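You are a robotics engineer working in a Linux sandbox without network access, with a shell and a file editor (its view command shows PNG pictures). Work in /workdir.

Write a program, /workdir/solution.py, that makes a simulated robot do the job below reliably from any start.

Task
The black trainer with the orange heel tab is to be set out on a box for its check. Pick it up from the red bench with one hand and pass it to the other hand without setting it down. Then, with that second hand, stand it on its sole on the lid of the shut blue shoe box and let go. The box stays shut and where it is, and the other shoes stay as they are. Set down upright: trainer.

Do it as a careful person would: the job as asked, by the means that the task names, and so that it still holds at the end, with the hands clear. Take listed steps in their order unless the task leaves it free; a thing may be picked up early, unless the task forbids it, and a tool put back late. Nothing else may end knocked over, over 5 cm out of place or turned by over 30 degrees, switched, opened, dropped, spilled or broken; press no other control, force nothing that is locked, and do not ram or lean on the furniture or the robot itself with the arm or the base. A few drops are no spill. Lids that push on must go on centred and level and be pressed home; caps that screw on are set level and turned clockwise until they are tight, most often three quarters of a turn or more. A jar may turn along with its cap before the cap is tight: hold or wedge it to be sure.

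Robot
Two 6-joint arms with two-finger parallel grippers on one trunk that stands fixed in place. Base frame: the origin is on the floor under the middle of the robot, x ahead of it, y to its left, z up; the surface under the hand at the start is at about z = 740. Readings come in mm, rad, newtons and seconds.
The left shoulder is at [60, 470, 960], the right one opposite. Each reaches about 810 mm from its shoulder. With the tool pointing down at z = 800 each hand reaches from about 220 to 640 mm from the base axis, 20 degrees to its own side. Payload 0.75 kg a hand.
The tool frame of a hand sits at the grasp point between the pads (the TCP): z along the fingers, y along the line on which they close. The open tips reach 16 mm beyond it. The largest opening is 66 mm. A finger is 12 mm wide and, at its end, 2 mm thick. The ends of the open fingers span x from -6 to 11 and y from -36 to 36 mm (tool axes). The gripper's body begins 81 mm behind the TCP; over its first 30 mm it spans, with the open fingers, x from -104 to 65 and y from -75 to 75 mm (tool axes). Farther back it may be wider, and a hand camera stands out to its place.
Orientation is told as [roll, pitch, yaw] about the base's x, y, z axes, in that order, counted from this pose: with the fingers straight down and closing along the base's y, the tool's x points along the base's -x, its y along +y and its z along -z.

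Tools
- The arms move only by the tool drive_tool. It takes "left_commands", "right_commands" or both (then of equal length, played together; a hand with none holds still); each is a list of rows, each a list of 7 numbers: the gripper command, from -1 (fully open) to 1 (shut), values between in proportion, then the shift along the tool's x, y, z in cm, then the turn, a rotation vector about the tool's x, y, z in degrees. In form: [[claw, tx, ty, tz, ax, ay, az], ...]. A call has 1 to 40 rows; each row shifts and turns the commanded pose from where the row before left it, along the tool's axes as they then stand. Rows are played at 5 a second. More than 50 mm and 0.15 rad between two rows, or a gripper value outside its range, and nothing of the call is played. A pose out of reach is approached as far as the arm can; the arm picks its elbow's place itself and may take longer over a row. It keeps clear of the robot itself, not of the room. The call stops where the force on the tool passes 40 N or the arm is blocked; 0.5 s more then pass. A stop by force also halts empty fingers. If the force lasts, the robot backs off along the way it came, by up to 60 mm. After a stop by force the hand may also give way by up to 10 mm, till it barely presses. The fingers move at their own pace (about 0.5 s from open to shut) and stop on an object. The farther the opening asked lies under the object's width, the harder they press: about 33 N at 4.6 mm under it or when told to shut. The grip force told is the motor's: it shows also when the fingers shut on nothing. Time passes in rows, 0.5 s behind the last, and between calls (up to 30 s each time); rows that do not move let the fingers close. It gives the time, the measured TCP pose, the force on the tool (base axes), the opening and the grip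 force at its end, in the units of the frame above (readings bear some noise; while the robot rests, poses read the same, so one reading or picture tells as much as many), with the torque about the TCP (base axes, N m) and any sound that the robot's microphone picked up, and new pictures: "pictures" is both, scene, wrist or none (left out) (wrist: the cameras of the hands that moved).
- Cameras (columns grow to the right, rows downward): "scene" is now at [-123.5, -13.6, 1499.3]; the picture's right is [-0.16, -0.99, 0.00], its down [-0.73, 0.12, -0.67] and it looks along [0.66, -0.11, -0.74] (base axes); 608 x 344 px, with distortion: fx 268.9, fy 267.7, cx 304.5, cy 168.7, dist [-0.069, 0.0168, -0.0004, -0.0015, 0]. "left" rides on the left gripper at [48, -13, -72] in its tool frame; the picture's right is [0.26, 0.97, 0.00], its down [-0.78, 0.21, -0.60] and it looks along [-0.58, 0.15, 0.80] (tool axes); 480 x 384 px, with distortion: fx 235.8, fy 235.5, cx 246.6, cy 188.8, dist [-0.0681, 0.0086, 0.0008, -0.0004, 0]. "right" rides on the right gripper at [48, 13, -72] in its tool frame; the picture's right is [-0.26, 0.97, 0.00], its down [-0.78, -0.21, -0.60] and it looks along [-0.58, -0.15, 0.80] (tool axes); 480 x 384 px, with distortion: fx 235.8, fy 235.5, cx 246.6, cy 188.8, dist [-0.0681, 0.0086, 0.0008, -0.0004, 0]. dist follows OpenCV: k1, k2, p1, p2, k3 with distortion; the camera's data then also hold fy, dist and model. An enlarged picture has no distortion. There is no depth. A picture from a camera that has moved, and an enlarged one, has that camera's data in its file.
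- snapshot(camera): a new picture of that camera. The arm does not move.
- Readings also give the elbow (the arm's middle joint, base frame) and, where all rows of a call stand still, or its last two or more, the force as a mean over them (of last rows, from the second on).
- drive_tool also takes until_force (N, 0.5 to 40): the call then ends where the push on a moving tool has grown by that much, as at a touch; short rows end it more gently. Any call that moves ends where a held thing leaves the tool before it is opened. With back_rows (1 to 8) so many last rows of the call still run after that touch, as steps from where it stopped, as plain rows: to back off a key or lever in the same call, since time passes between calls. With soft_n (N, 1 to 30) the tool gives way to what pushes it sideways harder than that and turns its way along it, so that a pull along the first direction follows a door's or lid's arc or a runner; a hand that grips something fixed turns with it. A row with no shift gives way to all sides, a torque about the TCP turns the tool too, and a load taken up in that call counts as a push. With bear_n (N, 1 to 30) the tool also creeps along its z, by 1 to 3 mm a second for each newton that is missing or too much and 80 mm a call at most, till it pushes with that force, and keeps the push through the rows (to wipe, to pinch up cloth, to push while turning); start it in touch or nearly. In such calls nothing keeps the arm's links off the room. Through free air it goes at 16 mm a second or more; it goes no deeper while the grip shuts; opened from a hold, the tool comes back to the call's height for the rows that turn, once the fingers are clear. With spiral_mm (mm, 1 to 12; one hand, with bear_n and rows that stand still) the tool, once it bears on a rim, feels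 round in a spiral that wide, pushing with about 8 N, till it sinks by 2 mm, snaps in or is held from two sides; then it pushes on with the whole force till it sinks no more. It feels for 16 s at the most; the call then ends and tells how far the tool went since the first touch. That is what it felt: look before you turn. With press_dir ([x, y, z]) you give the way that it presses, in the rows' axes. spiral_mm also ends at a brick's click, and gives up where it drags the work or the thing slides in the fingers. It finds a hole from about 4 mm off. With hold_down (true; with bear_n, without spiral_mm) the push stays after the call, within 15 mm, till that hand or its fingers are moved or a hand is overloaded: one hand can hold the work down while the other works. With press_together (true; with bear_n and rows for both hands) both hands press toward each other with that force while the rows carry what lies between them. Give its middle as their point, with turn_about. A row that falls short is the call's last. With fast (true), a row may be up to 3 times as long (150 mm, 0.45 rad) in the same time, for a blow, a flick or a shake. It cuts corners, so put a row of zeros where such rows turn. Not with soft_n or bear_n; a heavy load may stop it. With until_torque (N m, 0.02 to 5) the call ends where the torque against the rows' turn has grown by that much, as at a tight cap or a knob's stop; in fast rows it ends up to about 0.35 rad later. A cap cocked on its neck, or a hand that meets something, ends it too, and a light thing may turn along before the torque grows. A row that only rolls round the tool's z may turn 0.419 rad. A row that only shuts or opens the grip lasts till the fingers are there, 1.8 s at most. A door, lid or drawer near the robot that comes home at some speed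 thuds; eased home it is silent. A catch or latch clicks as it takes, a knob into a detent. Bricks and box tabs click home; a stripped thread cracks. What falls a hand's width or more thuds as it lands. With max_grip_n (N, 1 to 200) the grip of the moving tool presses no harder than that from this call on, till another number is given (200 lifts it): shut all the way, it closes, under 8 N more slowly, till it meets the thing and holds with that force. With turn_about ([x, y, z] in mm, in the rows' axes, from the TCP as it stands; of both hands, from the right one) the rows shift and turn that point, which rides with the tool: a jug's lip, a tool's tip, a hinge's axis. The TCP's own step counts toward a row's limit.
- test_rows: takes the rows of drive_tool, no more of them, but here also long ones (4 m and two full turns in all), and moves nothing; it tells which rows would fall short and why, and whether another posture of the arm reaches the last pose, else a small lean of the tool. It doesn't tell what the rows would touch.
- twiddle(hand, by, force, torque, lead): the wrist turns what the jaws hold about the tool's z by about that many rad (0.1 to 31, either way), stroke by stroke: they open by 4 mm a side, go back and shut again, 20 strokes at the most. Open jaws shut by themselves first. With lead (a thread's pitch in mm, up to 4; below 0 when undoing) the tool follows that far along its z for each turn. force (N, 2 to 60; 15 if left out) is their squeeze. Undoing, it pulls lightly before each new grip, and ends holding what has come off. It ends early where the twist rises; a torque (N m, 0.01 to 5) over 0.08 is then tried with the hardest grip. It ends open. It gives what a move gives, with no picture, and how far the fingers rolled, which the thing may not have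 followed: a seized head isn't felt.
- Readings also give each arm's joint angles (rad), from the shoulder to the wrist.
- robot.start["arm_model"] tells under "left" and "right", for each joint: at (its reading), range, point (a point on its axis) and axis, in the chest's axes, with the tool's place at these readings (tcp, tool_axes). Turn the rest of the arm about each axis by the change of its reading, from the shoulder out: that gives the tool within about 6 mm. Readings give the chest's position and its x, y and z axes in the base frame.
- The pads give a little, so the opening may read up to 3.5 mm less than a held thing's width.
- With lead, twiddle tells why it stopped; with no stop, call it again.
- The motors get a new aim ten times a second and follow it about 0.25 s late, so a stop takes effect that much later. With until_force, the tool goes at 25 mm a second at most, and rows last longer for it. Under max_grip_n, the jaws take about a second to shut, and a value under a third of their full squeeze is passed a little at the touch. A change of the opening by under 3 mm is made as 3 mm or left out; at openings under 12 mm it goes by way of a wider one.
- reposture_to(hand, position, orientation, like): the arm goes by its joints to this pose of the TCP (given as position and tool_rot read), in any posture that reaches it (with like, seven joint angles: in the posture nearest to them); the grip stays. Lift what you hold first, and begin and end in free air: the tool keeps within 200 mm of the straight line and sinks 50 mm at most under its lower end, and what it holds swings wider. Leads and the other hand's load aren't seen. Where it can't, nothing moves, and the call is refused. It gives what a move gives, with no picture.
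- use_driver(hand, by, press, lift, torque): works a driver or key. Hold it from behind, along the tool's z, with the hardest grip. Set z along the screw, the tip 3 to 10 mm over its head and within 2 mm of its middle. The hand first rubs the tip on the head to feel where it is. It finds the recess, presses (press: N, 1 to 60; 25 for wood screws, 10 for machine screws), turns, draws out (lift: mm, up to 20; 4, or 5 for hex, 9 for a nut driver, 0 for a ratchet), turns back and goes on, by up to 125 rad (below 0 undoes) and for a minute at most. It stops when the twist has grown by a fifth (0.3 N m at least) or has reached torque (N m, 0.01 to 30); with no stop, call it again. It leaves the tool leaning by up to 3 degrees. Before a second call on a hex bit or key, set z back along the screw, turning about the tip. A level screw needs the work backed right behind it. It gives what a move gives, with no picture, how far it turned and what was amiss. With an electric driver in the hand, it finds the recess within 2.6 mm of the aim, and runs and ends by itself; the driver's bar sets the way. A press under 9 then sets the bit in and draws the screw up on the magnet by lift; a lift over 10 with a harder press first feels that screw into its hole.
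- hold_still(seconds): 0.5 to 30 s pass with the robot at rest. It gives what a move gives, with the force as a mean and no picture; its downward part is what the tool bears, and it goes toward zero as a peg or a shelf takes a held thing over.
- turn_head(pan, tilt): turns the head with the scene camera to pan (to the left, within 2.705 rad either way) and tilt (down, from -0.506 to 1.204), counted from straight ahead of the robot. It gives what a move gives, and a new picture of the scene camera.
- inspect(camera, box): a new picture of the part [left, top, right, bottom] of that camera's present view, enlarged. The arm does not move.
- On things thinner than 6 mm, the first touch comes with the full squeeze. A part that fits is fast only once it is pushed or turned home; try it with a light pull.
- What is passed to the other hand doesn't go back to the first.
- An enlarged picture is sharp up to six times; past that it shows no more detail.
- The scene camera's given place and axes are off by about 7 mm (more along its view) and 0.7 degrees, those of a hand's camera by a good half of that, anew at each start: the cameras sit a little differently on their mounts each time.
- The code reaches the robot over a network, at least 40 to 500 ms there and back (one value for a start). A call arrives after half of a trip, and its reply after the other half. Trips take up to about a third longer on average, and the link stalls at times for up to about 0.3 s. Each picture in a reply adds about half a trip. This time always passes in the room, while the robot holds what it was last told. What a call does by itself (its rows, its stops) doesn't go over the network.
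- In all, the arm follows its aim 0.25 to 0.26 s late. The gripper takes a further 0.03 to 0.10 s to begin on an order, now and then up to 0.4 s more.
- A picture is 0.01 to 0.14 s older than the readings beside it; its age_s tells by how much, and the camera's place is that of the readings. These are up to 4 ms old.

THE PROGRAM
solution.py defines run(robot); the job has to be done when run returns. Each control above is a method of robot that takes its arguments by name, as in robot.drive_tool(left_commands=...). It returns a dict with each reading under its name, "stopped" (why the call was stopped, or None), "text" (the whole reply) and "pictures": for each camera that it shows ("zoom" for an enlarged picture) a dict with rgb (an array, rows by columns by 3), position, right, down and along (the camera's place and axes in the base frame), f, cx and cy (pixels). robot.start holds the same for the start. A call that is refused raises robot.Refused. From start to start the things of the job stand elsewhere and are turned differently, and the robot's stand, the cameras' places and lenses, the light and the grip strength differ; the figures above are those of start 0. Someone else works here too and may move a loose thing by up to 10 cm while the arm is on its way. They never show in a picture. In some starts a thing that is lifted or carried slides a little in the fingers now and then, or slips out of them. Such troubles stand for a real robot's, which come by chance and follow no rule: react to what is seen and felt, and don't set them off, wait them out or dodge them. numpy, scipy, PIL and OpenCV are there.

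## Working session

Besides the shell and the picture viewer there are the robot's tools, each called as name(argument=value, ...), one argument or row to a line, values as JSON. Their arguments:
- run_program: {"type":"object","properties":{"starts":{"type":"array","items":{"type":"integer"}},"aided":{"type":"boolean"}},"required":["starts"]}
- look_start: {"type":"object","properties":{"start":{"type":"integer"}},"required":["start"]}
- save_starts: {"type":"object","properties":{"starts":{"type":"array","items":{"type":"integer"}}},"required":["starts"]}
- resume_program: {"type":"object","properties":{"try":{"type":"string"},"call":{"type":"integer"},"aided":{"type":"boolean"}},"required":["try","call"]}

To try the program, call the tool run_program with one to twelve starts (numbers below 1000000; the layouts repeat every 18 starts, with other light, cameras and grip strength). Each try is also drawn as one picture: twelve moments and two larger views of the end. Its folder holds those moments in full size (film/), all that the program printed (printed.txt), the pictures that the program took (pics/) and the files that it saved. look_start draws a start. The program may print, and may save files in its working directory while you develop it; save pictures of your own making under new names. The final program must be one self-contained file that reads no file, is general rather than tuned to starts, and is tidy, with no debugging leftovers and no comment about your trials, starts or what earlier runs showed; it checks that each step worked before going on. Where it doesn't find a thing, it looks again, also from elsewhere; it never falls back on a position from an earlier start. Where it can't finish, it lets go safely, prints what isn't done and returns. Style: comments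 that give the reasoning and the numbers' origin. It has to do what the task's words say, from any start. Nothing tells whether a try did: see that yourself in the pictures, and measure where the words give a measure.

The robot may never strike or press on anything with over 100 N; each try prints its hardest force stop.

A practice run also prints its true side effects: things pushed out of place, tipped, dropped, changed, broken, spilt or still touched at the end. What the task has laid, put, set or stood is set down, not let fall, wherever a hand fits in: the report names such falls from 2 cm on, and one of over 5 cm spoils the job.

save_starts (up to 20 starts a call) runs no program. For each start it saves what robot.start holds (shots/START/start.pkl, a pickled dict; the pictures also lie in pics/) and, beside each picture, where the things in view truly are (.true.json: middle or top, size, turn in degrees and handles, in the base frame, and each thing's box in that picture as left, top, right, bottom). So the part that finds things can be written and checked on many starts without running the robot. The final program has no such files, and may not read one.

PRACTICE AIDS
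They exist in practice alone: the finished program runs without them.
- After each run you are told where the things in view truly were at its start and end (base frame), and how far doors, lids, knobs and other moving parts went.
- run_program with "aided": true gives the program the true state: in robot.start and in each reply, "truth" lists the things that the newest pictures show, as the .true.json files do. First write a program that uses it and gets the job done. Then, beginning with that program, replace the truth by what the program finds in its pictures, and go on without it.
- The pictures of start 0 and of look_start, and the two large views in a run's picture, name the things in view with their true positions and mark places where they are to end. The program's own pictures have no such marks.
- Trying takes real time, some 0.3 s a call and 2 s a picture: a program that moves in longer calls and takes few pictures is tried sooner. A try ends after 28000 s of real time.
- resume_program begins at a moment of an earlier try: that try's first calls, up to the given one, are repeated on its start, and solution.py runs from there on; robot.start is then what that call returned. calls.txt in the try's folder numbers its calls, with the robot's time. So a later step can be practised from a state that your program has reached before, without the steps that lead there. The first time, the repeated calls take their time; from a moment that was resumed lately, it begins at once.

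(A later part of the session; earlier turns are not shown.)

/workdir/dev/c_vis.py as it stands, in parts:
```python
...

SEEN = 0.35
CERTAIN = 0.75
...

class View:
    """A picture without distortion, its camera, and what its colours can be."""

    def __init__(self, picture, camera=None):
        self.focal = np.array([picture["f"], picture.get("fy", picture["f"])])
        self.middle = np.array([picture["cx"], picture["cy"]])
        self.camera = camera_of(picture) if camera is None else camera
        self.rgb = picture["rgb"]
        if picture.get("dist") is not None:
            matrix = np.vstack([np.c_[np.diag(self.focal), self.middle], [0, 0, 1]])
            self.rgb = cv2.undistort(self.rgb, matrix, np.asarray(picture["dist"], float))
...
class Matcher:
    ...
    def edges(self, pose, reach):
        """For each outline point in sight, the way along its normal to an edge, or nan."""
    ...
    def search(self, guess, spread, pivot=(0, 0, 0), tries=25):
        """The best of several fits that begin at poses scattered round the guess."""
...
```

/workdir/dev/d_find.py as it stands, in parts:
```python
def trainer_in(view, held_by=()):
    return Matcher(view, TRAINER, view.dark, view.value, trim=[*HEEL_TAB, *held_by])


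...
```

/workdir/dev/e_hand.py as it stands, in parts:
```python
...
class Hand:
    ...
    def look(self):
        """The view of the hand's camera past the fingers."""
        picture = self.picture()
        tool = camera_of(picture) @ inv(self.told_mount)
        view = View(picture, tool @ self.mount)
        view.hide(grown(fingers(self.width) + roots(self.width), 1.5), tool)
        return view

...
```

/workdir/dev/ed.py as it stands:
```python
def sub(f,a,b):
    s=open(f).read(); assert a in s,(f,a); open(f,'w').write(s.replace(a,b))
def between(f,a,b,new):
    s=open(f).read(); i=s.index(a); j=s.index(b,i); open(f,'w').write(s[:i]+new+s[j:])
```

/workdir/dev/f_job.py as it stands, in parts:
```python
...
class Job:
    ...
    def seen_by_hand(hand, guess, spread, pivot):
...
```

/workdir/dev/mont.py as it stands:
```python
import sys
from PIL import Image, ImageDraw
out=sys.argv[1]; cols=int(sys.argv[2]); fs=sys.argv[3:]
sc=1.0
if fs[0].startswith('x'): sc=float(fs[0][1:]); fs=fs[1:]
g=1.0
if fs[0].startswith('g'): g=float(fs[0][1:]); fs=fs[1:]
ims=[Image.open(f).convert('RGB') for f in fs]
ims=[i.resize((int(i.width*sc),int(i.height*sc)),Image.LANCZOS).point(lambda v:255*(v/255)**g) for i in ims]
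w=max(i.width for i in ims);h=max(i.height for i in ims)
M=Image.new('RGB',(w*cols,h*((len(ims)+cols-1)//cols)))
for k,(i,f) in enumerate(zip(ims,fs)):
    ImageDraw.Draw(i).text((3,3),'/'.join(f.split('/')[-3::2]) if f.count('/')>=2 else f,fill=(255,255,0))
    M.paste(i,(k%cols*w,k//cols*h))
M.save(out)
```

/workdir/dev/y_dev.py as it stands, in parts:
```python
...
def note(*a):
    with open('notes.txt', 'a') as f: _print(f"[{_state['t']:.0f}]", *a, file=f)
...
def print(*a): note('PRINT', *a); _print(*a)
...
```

```bash
cd /workdir/dev; cat f_job.py x_log.py y_dev.py; cat build.sh show.sh sum.sh ed.py
```

```text
# ---------------------------------------------------------------- the job

HEEL = (-126.5, 3.5, 51)
INSTEP = (-30, 3, 56)
TOE = (88, -2.5, 27.5)
MIDDLE = (0, 0, 45)
HEEL_EDGE = (-128, 0, 0)
TOE_END = (139, -5, 20)
HEEL_OPENING = 48
ABOVE = shift(20, 0, -160)


def heel_grip(facing):
    """The tool's pose on the trainer for pinching the heel wall, which leans 15 degrees."""
    return shift(*HEEL) @ turn(y=15) @ turn(z=90 * facing) @ DOWN @ inv(TIPS) @ shift(x=2)


def instep_grip(facing):
    """The tool's pose on the trainer with a finger on either side of the laces."""
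    return shift(*INSTEP) @ turn(z=90 + 90 * facing) @ turn(y=-15) @ DOWN @ inv(TIPS)


def toe_grip(facing):
    """The tool's pose on the trainer with one finger on the toe cap and one under the sole."""
    return shift(*TOE) @ turn(y=90 - 10) @ turn(z=90 * facing) @ DOWN @ inv(TIPS)


def pitched(pose, angle, point):
    """The trainer turned toe up about one of its points."""
    return pose @ shift(*point) @ turn(y=-angle) @ inv(shift(*point))


def carried(a, b, about=0):
    """Poses of the trainer from a to b: its middle goes straight, and it turns about the
    vertical the short way (about = 0) or the long way (about = 1)."""
    ends = [pose @ shift(*MIDDLE) for pose in (a, b)]
    angles = np.array([Rotation.from_matrix(end[:3, :3]).as_euler("ZYX", True) for end in ends])
    change = (angles[1] - angles[0] + 180) % 360 - 180
    change[0] -= about * np.copysign(360, change[0])
    return [shift(*(ends[0][:3, 3] * (1 - t) + ends[1][:3, 3] * t))
            @ turn(z=yaw) @ turn(y=pitch) @ turn(x=roll) @ inv(shift(*MIDDLE))
            for t in np.linspace(0, 1, int(np.abs(change).max() / 15) + 2)[1:]
            for yaw, pitch, roll in [angles[0] + t * change]]


class Job:
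    def __init__(self, robot):
        self.robot = robot
        self.readings = dict(robot.start)
        self.hands = [Hand(robot, self.readings, side) for side in ("left", "right")]
        self.first, self.second = self.hands
        self.scene = None       # the head's newest whole view
        self.lid = None         # the middle of the lid's top, its x toward the robot
        self.holder = None      # the hand that has the trainer
        self.grip = None        # that hand's pose in the trainer's frame
        self.taken_from = None  # where it stood when it was picked up
        self.passed = False

    @property
    def by_toe(self):
        return self.grip[0, 3] > 0

    # ---- looking

    def enlarged(self, view, shape, pose, margin=18):
        if view is not self.scene:
            return view
        pixels = view.project(apply(pose, np.vstack(shape)))
        size = view.value.shape[::-1]
        low = np.clip(pixels.min(axis=0) - margin, 0, np.subtract(size, 40))
        high = np.clip(pixels.max(axis=0) + margin, low + 40, size)
        reply = self.robot.inspect(camera="scene", box=[int(edge) for edge in (*low, *high)])
        return View(reply["pictures"]["zoom"])

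    def views(self):
        """The bench as the head sees it, turned three ways, and then as each hand does."""
        for pan, tilt in ((0, 0.9), (0.3, 1.0), (-0.2, 0.8)):
            reply = self.robot.turn_head(pan=pan, tilt=tilt)
            self.readings.update(reply)
            self.scene = View(reply["pictures"]["scene"])
            yield self.scene
        for hand in self.hands:
            hand.swing(shift(330, 170 * hand.outward, 1100) @ DOWN)
            view = hand.look()
            hand.swing(hand.rest)
            yield view

    def find_box(self, view):
        for place in patches(view, view.blue, 400, 270, BENCH + LID / 2, 2):
            match = max((box_in(view).fit(raised(place, BENCH) @ turn(z=angle),
                                          (30, 30, 8, 1, 1, 20))
                         for angle in range(0, 180, 30)), key=Match.worth)
            matcher = box_in(self.enlarged(view, BOX, match.pose))
            match = matcher.search(match.pose, (15, 15, 8, 1, 1, 5), tries=5)
            if match.score > SEEN:
                return match.pose
        return None

    def find_trainer(self, view):
        for level in (BENCH + LID, BENCH) if self.passed else (BENCH, BENCH + LID):
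            for place in patches(view, view.dark, 280, 115, level + 40, 4):
                place = raised(place, level)
                close = self.enlarged(view, grown(TRAINER, 15), place)
                match = max((trainer_in(close).search(place @ turn(z=angle),
                                                      (20, 20, 8, 1, 1, 10), tries=6)
                             for angle in (0, 180)), key=Match.worth)
                if match.score > SEEN and shows_tab(close, match.pose):
                    return match.pose
        return None

    def survey(self):
        """Finds trainer and box, with both hands at rest. Gives the trainer's pose."""
        trainer = box = None
        for view in self.views():
            trainer = self.find_trainer(view) if trainer is None else trainer
            box = self.find_box(view) if box is None else box
            if trainer is not None and box is not None:
                self.lid = standing(box, box[2, 3] + LID) @ turn(z=180 * (box[0, 0] > 0))
                return trainer
        raise Trouble(f"the {'box' if box is None else 'trainer'} is not to be seen")

    def seen_by_head(self):
        """The held trainer as the head sees it, else as the holding hand does."""
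        trainer = self.held()
        hand = [apply(self.grip, piece) for piece in gripper(self.holder.width)]
        matcher = trainer_in(self.enlarged(self.scene, TRAINER, trainer), hand)
        match = matcher.search(trainer, (15, 15, 15, 6, 6, 6), (self.grip @ TIPS)[:3, 3])
        return match.pose if match.score > SEEN else trainer

    @staticmethod
    def seen_by_hand(hand, guess, spread, pivot):
        matcher = trainer_in(hand.look())
        match = matcher.search(guess, np.repeat(spread, 3), pivot)
        if match.score < SEEN:
            raise Trouble(f"the trainer is not where the {hand.side} hand expects it")
        pose = matcher.doubt(match, (50, 50, 3, 1, 1, 4), pivot).pose
        if apart(match.pose, pose)[0] > 20:
            raise Trouble("the trainer has been moved")
        return pose

    def held(self):
        """Looks how the trainer now sits in the hand. Gives its pose by that arm's readings."""
        hand = self.holder
        matcher = trainer_in(hand.look())
        match = Match(matcher, hand.pose @ inv(self.grip))
        note("kept", round(match.score, 2))
        for spread in (5, 12):
            match = matcher.doubt(match, [spread] * 6, (self.grip @ TIPS)[:3, 3])
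            if match.score > SEEN - CLEARLY:
                break
        else:
            raise Trouble(f"the trainer is not to be seen in the {hand.side} hand")
        note("slide", step_to(match.pose @ self.grip, hand.pose), hand.width)
        self.grip = inv(match.pose) @ hand.pose
        return match.pose

    def check_box(self, trainer):
        """Looks past the trainer whether somebody has moved the box."""
        box = raised(self.lid, -LID)
        view = self.enlarged(self.scene, BOX, box, margin=35)
        view.hide(grown(TRAINER, 8), trainer)
        view.hide(grown(gripper(self.holder.width), 8), trainer @ self.grip)
        match = box_in(view).search(box, (40, 40, 8, 1, 1, 8))
        if match.score < 0:
            raise Trouble("the box is gone from its place")
        if match.score > SEEN:
            self.lid = standing(match.pose, self.lid[2, 3])

    # ---- planning

    def over_lid(self, height, pitch):
        return pitched(raised(self.lid, height), pitch, HEEL_EDGE)

    def way_to_lid(self, trainer):
        """From the meeting: the heel comes up first, and the trainer goes over the lid."""
        pitch = np.degrees(np.arcsin(trainer[2, 0]))
        level = pitched(trainer, 12 - pitch, TOE)
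        return [level] + carried(level, self.over_lid(70, 12))

    def meetings(self, grip):
        """Poses of the trainer in which both hands reach it, the easiest for the arms first."""
        side = self.first.outward
        taking = toe_grip(self.second.outward)
        poses = [shift(x, side * y, BENCH + LID + 120) @ turn(z=-side * yaw) @ turn(y=-30)
                 for x in (330, 360, 390) for y in range(-60, 300, 30) for yaw in range(95, 160, 10)]
        poses.sort(key=lambda pose: -min(self.first.ease(pose @ grip),
                                         self.second.ease(pose @ taking)))
        for pose in poses:
            way = [p @ taking for p in [pose] + self.way_to_lid(pose)]
            if (self.first.leeway([pose @ grip, pose @ grip @ shift(z=-60)]) > 10
                    and self.second.leeway([way[0] @ shift(70, 0, -120)] + way) > 10):
                yield pose

    def goals(self, grip):
        """Where the trainer may be carried by the heel."""
        if not self.passed:
            return itertools.islice(self.meetings(grip), 8)
        return [self.over_lid(70, 0) @ turn(z=yaw) for yaw in (180, 0, 165, 195, 15, -15)]

    def way_by_heel(self, hand, trainer, grip):
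        inward = hand.shoulder[:2] - trainer[:2, 3]
        for goal in self.goals(grip):
            for pull, about in itertools.product((0, 40, 80, 120, 160), (0, 1)):
                back = inward * pull / np.linalg.norm(inward)
                back[0] = min(back[0], 440 - trainer[0, 3])
                rise = max(BENCH + LID + 60 - apply(trainer, np.vstack(RINGS))[:, 2].min(), 0)
                lifted = shift(*back, rise) @ trainer
                way = [shift(*back / 3, max(rise - 60, 0)) @ trainer, lifted]
                way += carried(lifted, goal, about)
                if hand.leeway([pose @ grip for pose in [trainer] + way]) > 3:
                    return way
        return None

    def has_room(self, pose):
        """Whether the gripper keeps off the box and off the shoe rack 80 mm behind it."""
        corners = apply(pose, np.vstack(gripper(HEEL_OPENING)))
        x, y, z = apply(inv(self.lid), corners).T
        at_box = (np.abs(x) < 165) & (np.abs(y) < 105) & (z < 20)
        return not at_box.any() and corners[:, 0].max() < self.lid[0, 3] + 160 + 70

    def grip_for_heel(self, hand, trainer):
        """The grip in which the hand can take and carry the trainer, if there is one."""
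        grips = [heel_grip(facing) for facing in (1, -1)]
        grips.sort(key=lambda grip: apply(trainer @ grip, np.vstack(gripper(0)))[:, 0].max())
        for grip in grips:
            above, on = hand.leaning(trainer @ grip @ ABOVE), hand.leaning(trainer @ grip)
            if (apart(on, trainer @ grip)[1] < 8.5 and self.has_room(on)
                    and hand.leeway([above, on]) > 5
                    and self.way_by_heel(hand, trainer, inv(trainer) @ on)):
                return grip
        return None

    def better_place(self, hand, trainer):
        """The shortest slide over bare bench after which the hand can take the heel."""
        inward = np.r_[hand.shoulder[:2] - trainer[:2, 3], 0]
        covered = self.scene.mask(grown(TRAINER, 15), trainer)
        for distance, angle in itertools.product(range(30, 200, 30),
                                                 sorted(range(-150, 181, 30), key=abs)):
            way = apply(turn(z=angle), inward / np.linalg.norm(inward))
            slide = shift(*way * (distance + 20))
            needed = self.scene.mask(FOOTPRINT, slide @ trainer) > covered
            if (needed.any() and self.scene.red[needed].mean() > 0.95 and
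                    self.grip_for_heel(hand, shift(*way * distance) @ trainer) is not None):
                return slide
        raise Trouble(f"the trainer is out of the {hand.side} hand's reach")

    # ---- steps

    def close_in(self, hand, trainer, grip, stages):
        pivot = (grip @ TIPS)[:3, 3]
        trainer = self.seen_by_hand(hand, trainer, (20, 4), pivot)
        for offset, allowed in stages:
            for _ in range(5):
                hand.move(hand.leaning(trainer @ grip @ shift(*offset)), mm=8)
                trainer = self.seen_by_hand(hand, trainer, (6, 1.5), pivot)
                miss = step_to(hand.leaning(trainer @ grip @ shift(*offset)), hand.pose)
                note("miss", offset, miss)
                if (np.abs(miss[:3]) < allowed).all():
                    break
            else:
                raise Trouble(f"the {hand.side} hand does not come to its place on the trainer")
        return trainer

    def carry(self, way, mm=25):
        self.holder.move(*[pose @ self.grip for pose in way], mm=mm, degrees=7)

    def draw_nearer(self, hand, trainer):
        slide = self.better_place(hand, trainer)
        note("draw", slide[:2, 3])
        grip = max((instep_grip(facing) for facing in (1, -1)), key=lambda grip: hand.leeway(
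            [hand.leaning(trainer @ grip @ ABOVE), hand.leaning(trainer @ grip)]))
        hand.opening = hand.WIDEST
        hand.swing(hand.leaning(trainer @ grip @ ABOVE))
        self.close_in(hand, trainer, grip, [
            ((0, 0, -90), (10, 10, 15)), ((0, 0, -40), (8, 4, 8)), ((0, 0, 0), (10, 8, 15))])
        hand.shut()
        note("instep", hand.width)
        try:
            if hand.width < 40:
                raise Trouble("the fingers did not shut on the instep")
            hand.move(slide @ hand.pose, mm=10)
        finally:
            hand.grip(hand.WIDEST)

    def pick_up(self, hand, trainer, grip):
        hand.opening = HEEL_OPENING
        hand.swing(hand.leaning(trainer @ grip @ ABOVE))
        trainer = self.close_in(hand, trainer, grip, [
            ((0, 0, -95), (10, 10, 15)), ((-2, 0, -60), (3.5, 5, 8)),
            ((-2, 0, -32), (4.5, 6, 8)), ((0, 0, 0), (8, 9, 12))])
        hand.shut()
        note("heel", hand.width)
        if not 3 < hand.width < 30:
            hand.grip(HEEL_OPENING)
            raise Trouble("the fingers did not shut on the heel")
        self.holder, self.grip, self.taken_from = hand, inv(trainer) @ hand.pose, trainer
        self.carry([raised(trainer, 40)], mm=12)

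    def carry_by_heel(self):
        trainer = self.held()
        way = self.way_by_heel(self.holder, trainer, self.grip)
        if way is None:
            raise Trouble(f"the {self.holder.side} arm has no way to carry the trainer")
        note("goal", fmt(way[-1]))
        self.carry(way)
        return way[-1]

    def pass_over(self):
        giver, taker = self.first, self.second
        meeting = self.carry_by_heel()
        trainer = self.seen_by_head()
        righted = meeting @ inv(trainer) @ giver.pose
        note("meeting", step_to(meeting, trainer))
        if apart(meeting, trainer)[1] > 6 and giver.leeway([giver.pose, righted]) > 3:
            giver.move(righted)
            trainer = self.seen_by_head()
            note("meeting", step_to(meeting, trainer))
        grip = toe_grip(taker.outward)
        taker.opening = taker.WIDEST
        taker.swing(trainer @ grip @ shift(70, 0, -120))
        trainer = self.close_in(taker, trainer, grip, [
            ((40, 0, -70), (8, 5, 10)), ((15, 0, -30), (5, 3, 8)), ((0, 0, 0), (5, 4, 5))])
        taker.shut()
        note("toe", taker.width)
        if not 30 < taker.width < 60:
            taker.grip(taker.WIDEST)
            raise Trouble("the fingers did not shut on the toe")
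        giver.grip(HEEL_OPENING - 8)
        self.holder, self.grip, self.passed = taker, inv(trainer) @ taker.pose, True
        giver.withdraw()

    def set_down(self):
        hand = self.holder
        if self.by_toe:
            self.carry(self.way_to_lid(self.held()), mm=20)
        else:
            self.carry_by_heel()
        pitch = 12 if self.by_toe else 0
        for height in (60, 25, -4):
            seen = self.seen_by_head()
            note("over lid", step_to(self.over_lid(0, pitch), seen))
            if height > 0:
                self.check_box(seen)
            goal = self.over_lid(height, pitch)
            if not self.by_toe:
                goal = goal @ turn(z=heading(inv(goal) @ seen))
            hand.move(goal @ inv(seen) @ hand.pose, mm=12)
        self.release(self.seen_by_head())

    def release(self, trainer):
        hand = self.holder
        if not self.by_toe:
            hand.grip(HEEL_OPENING)
            self.holder = None
            return
        note("over lid", step_to(self.over_lid(0, 12), trainer))
        to_arm = hand.pose @ inv(trainer @ self.grip)
        up = np.sign(self.grip[2, 1])
        tip = self.grip @ TIPS @ shift(y=up * hand.width / 2)
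        dip = np.degrees(np.arcsin(-tip[2, 2]))
        note("tip", tip[:3, 3], dip)
        flat = standing(trainer @ shift(*HEEL_EDGE), self.lid[2, 3]) @ inv(shift(*HEEL_EDGE))
        hand.squeeze = 5

        def roll_to(angle, height):
            pose = flat @ tip @ turn(x=up * (angle - dip)) @ inv(TIPS @ shift(y=up * 60 / 2))
            hand.move(to_arm @ raised(pose, height), mm=5, degrees=4)
            note("roll", angle, hand.width)
            return to_arm @ pose

        roll_to(42, 9)
        rolled = roll_to(42 + np.clip((60 - hand.width) / 0.7, 0, 12), 0)
        note("rolled", step_to(rolled, hand.pose), hand.width, self.readings[hand.side + "_force"], self.readings[hand.side + "_grasp_force"])
        note("wrist", fmt(inv(trainer_in(hand.look()).search(to_arm @ flat, (10, 10, 10, 5, 5, 5), TOE).pose) @ hand.pose @ TIPS))
        note("over lid", step_to(self.lid, trainer_in(self.enlarged(self.scene, TRAINER, flat)).search(flat, (10, 10, 10, 5, 5, 5)).pose))
        hand.grip(hand.WIDEST)
        self.holder = None
        hand.move(shift(*flat[:3, :3] @ (40, 0, 28)) @ hand.pose, mm=10)

    def put_back(self):
        hand = self.holder
        place = self.over_lid(0, 12) if self.by_toe else self.taken_from
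        with contextlib.suppress(Trouble):
            hand.swing(hand.leaning(raised(place, 100 if self.by_toe else 180) @ self.grip))
            self.carry([place], mm=12)
        self.release(hand.pose @ inv(self.grip))

    def clear_hands(self):
        if self.holder and self.holder.width < 3:
            self.holder = None
        for hand in self.hands:
            if hand is not self.holder:
                hand.withdraw()

    def stands_on_lid(self, trainer):
        x, y, z = (inv(self.lid) @ trainer)[:3, 3]
        return abs(x) < 60 and abs(y) < 50 and abs(z) < 30

    def advance(self):
        """Goes on from where the job stands. Tells whether it has seen the job done."""
        self.clear_hands()
        if not self.holder:
            trainer = self.survey()
            if self.passed and self.stands_on_lid(trainer):
                return True
            if not self.passed:
                on_left = trainer[1, 3] > self.lid[1, 3]
                self.first, self.second = self.hands if on_left else self.hands[::-1]
            hand = self.second if self.passed else self.first
            grip = self.grip_for_heel(hand, trainer)
            if grip is None:
                self.draw_nearer(hand, trainer)
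                return False
            self.pick_up(hand, trainer, grip)
        if not self.passed:
            self.pass_over()
        self.set_down()
        return False


def run(robot):
    job = Job(robot)
    for hand in job.hands:
        with contextlib.suppress(Trouble):
            hand.calibrate()
    for _ in range(16):
        try:
            if job.advance():
                print("done")
                return
        except Trouble as trouble:
            print(trouble)
    with contextlib.suppress(Trouble):
        job.clear_hands()
        if job.holder:
            job.put_back()
            job.clear_hands()
    print("NOT DONE")

import pickle
np.set_printoptions(suppress=True, precision=1, linewidth=200)
def fmt(T):
    return f"{T[:3,3]} ypr {Rotation.from_matrix(T[:3,:3]).as_euler('ZYX',degrees=True)}"
def truth(r, name='orange'):
    for t in r.get('truth', []):
        if t['name'].startswith(name): return t
def true_pose(r, name='orange'):
    t = truth(r, name)
    return shift(*t['centre'][:2], t['foot_top_z'][0]) @ turn(z=t['yaw'])
def tstr(r):
    t = truth(r)
    return t and (t['centre'], t['yaw'], t['tilt'], t['foot_top_z'])
def overlay(m, pose, text=''):
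    v = m.view
    im = (255 * (v.rgb / 255) ** .6).astype(np.uint8)
    im[v.shown == 0] = im[v.shown == 0] * 0.6 + 20
    P, n, way, astray = m.edges(pose, 8)
    d = np.linalg.norm(apply(pose, P) - v.camera[:3, 3], axis=1)
    on = np.abs(way) < np.maximum(1.5, 2 * v.focal[0] / d)
    for q, o, a in zip(v.project(apply(pose, P)), on, astray):
        cv2.circle(im, tuple(int(t) for t in np.round(q)), 1, (0, 255, 0) if o else (255, 255, 255) if a else (255, 0, 255), -1)
    cv2.putText(im, text, (3, im.shape[0] - 6), 0, 0.5, (255, 255, 0), 1)
    return im
def load_pic(f):
    import json
    p = json.load(open(f + '.json')); p['rgb'] = cv2.imread(f + '.png')[..., ::-1].copy(); return p
def ypr(p, a): 
    T = shift(*p); T[:3, :3] = Rotation.from_euler('ZYX', a, degrees=True).as_matrix(); return T

# ---- development wrappers
_state = dict(n=0, r={}, t=0, truth=None, log=[])
def note(*a):
    with open('notes.txt', 'a') as f: _print(f"[{_state['t']:.0f}]", *a, file=f)
_print = print
def print(*a): note('PRINT', *a); _print(*a)
_search = Matcher.search
def _logged(self, guess, spread, pivot=(0, 0, 0), tries=25):
    m = _search(self, guess, spread, pivot, tries)
    _state['n'] += 1
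    kind = 'shoe' if self.shape is TRAINER else 'box' if self.shape is BOX else 'fing'
    at = shift(*pivot)
    note(f"  m{_state['n']:03d} {kind} {m.count} {m.score:.2f}", fmt(m.pose), 'moved', step_to(guess @ at, m.pose @ at), _state['truth'] if self.view.rgb.shape[1] != 480 and kind == 'shoe' else '')
    cv2.imwrite(f"m{_state['n']:03d}.jpg", overlay(self, m.pose, f"{m.count} {m.score:.2f}")[..., ::-1])
    return m
Matcher.search = _logged
class _Spy:
    def __init__(self, robot): self._r = robot
    def __getattr__(self, name):
        f = getattr(self._r, name)
        if name in ('start', 'Refused'): return f
        def g(**k):
            r = f(**k)
            _state['t'] = r.get('time', _state['t'])
            if r.get('pictures'): _state['truth'] = tstr(r)
            if r.get('stopped') or 'sound' in r['text'] or 'hear' in r['text']: note('REPLY', [l for l in r['text'].split('\n') if not l.startswith(('left_', 'right_', 'chest', 'head', 'time'))])
            return r
        return g
_run = run
def run(robot):
    import traceback
    try: _run(_Spy(robot))
    except Exception as e:
        note(traceback.format_exc()); print('CRASH', repr(e))
#!/bin/sh
cd /workdir/dev
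cat a_geo.py b_shapes.py c_vis.py d_find.py e_hand.py f_job.py x_log.py y_dev.py > ../solution.py
python -c "exec(open('../solution.py').read())"
#!/bin/sh
# show.sh RUNDIR [grep pattern]
sed 's/  */ /g; s/\[ /[/g' /workdir/runs/$1/notes.txt | grep -E "${2:-.}" | cut -c1-${3:-210}
#!/bin/sh
# sum.sh RUNNO : one line of key figures per try
cd /workdir
for r in runs/$1_*; do python - $r <<'P'
import sys,re
L=open(sys.argv[1]+'/notes.txt').read().split('\n')
sc=lambda l: float(l.split()[4])
def low(sel): 
    x=[(sc(l),l.split()[1]) for l in sel]; return '%.2f(%s)'%min(x) if x else '-'
M=[l for l in L if re.search(r'\] +m\d',l)]
w=[l for l in M if ' shoe ' in l and '([' not in l]
h=[l for l in M if ' shoe ' in l and '([' in l and '740.0, 844' not in l and '859.0, 963' not in l]
g=lambda k:[l.split()[2] for l in L if re.match(r'\[\d+\] %s '%k,l)]
sl=[l.split()[-1] for l in L if ' slide ' in l]
t=[re.search(r', (\d+), \[',L[i+1])[1] for i,l in enumerate(L) if '] wrist' in l and '([' in L[i+1]]
print(sys.argv[1][9:],'fing',low([l for l in M if 'fing' in l]),'wrist',low([l for l in w if sc(l)>0]),'head',low(h),'box',low([l for l in M if ' box ' in l]),'miss',len(g('miss')),'w',*g('heel'),*sl[:2],'|',*g('toe'),*sl[-1:],'tilt',*t,'prints',len(g('PRINT'))-1)
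P
done
def sub(f,a,b):
    s=open(f).read(); assert a in s,(f,a); open(f,'w').write(s.replace(a,b))
def between(f,a,b,new):
    s=open(f).read(); i=s.index(a); j=s.index(b,i); open(f,'w').write(s[:i]+new+s[j:])
```

```bash
cd /workdir; python dev/mont.py /tmp/m.png 2 runs/026_start66/m007.jpg runs/026_start66/m009.jpg runs/026_start66/m010.jpg runs/026_start75/m023.jpg; ls runs/026_start66/pics | head -30
```

```text
000_left.json
000_left.png
000_right.json
000_right.png
000_scene.json
000_scene.png
002_left.json
002_left.png
005_right.json
005_right.png
006_scene.json
006_scene.png
007_zoom.json
007_zoom.png
008_zoom.json
008_zoom.png
011_left.json
011_left.png
013_left.json
013_left.png
016_left.json
016_left.png
020_scene.json
020_scene.png
021_zoom.json
021_zoom.png
022_zoom.json
022_zoom.png
025_left.json
025_left.png
```

View /tmp/m.png

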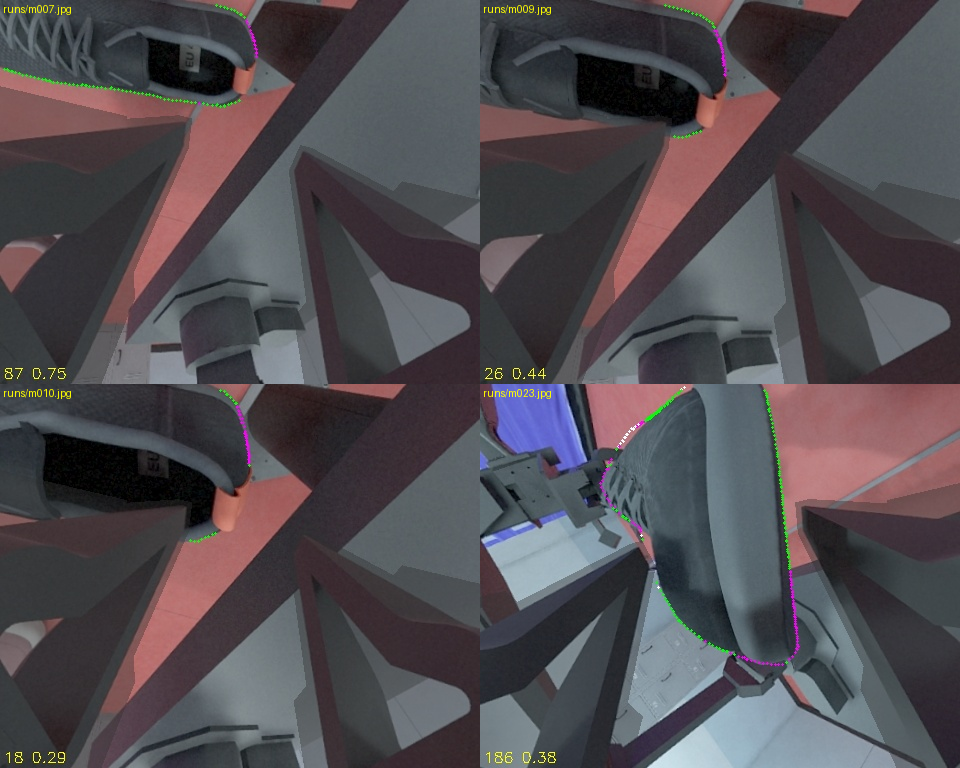

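```bash
cd /workdir/dev; cp f_job.py f_job_v3.py; python - <<'P'
from ed import *
between('c_vis.py','SEEN = 0.35','\n\nclass View','''# A match's score is about the share of its outline that lies on edges. A true pose scores 0.7 to
# 0.95 against the bench and half of that against the dark robot; a wrong one stays near 0.1.
FAINT = 0.15    # enough to keep a pose that was seen before
SEEN = 0.35     # enough to believe a new one
CERTAIN = 0.75  # no need to search on
CLEARLY = 0.2   # the lead that makes one match better than another
''')
sub('f_job.py','''    def seen_by_hand(hand, guess, spread, pivot):
        matcher = trainer_in(hand.look())
        match = matcher.search(guess, np.repeat(spread, 3), pivot)
        if match.score < SEEN:''','''    def seen_by_hand(hand, guess, spread, pivot, least):
        matcher = trainer_in(hand.look())
        match = matcher.search(guess, np.repeat(spread, 3), pivot)
        note("seen", least, round(match.score, 2), match.count)
        if match.score < least:''')
sub('f_job.py','(20, 4), pivot)','(20, 4), pivot, SEEN)')
sub('f_job.py','(6, 1.5), pivot)','(6, 1.5), pivot, FAINT)')
sub('f_job.py','SEEN - CLEARLY','FAINT')
P
python - <<'P'
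# score statistics of wrist matches: first sighting vs follow-ups
import glob,re
first=[];rest=[]
for r in sorted(glob.glob('/workdir/runs/02[136]_*')):
    try: L=open(r+'/notes.txt').read().split('\n')
    except: continue
    prev_head=False
    for l in L:
        if re.search(r'\] +m\d',l):
            wrist=' shoe ' in l and '([' not in l
            if wrist:
                (first if prev_head else rest).append((float(l.split()[4]),r[14:],l.split()[1]))
            prev_head=not wrist
print(sorted(first)[:25]); print([x for x in sorted(rest) if 'start66' not in x[1]][:25])
P
```

```text
[(0.45, '023_start62', 'm028'), (0.47, '026_start75', 'm035'), (0.49, '023_start61', 'm027'), (0.51, '023_start24', 'm036'), (0.53, '023_start54', 'm051'), (0.53, '026_start70', 'm032'), (0.54, '021_start51', 'm027'), (0.54, '023_start52', 'm029'), (0.54, '026_start73', 'm020'), (0.56, '026_start67', 'm014'), (0.57, '023_start61', 'm029'), (0.58, '023_start52', 'm033'), (0.58, '026_start71', 'm025'), (0.59, '026_start73', 'm037'), (0.6, '021_start51', 'm025'), (0.6, '023_start61', 'm031'), (0.6, '026_start39', 'm016'), (0.6, '026_start75', 'm033'), (0.61, '023_start57', 'm037'), (0.61, '023_start63', 'm036'), (0.61, '023_start64', 'm028'), (0.61, '026_start69', 'm030'), (0.61, '026_start75', 'm016'), (0.62, '021_start24', 'm033'), (0.62, '021_start52', 'm038')]
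[(-1.67, '023_start54', 'm007'), (-1.16, '023_start24', 'm008'), (-1.06, '021_start39', 'm007'), (-0.45, '026_start50', 'm007'), (-0.35, '021_start26', 'm008'), (0.29, '023_start60', 'm012'), (0.38, '026_start75', 'm023'), (0.39, '021_start52', 'm008'), (0.39, '021_start52', 'm009'), (0.41, '021_start52', 'm010'), (0.42, '023_start58', 'm022'), (0.44, '021_start39', 'm045'), (0.44, '026_start65', 'm020'), (0.45, '026_start65', 'm021'), (0.47, '021_start24', 'm015'), (0.48, '026_start65', 'm018'), (0.48, '026_start75', 'm022'), (0.49, '026_start73', 'm025'), (0.5, '021_start39', 'm054'), (0.5, '026_start65', 'm019'), (0.5, '026_start73', 'm022'), (0.5, '026_start73', 'm023'), (0.51, '021_start52', 'm007'), (0.51, '026_start39', 'm028'), (0.51, '026_start54', 'm020')]
```

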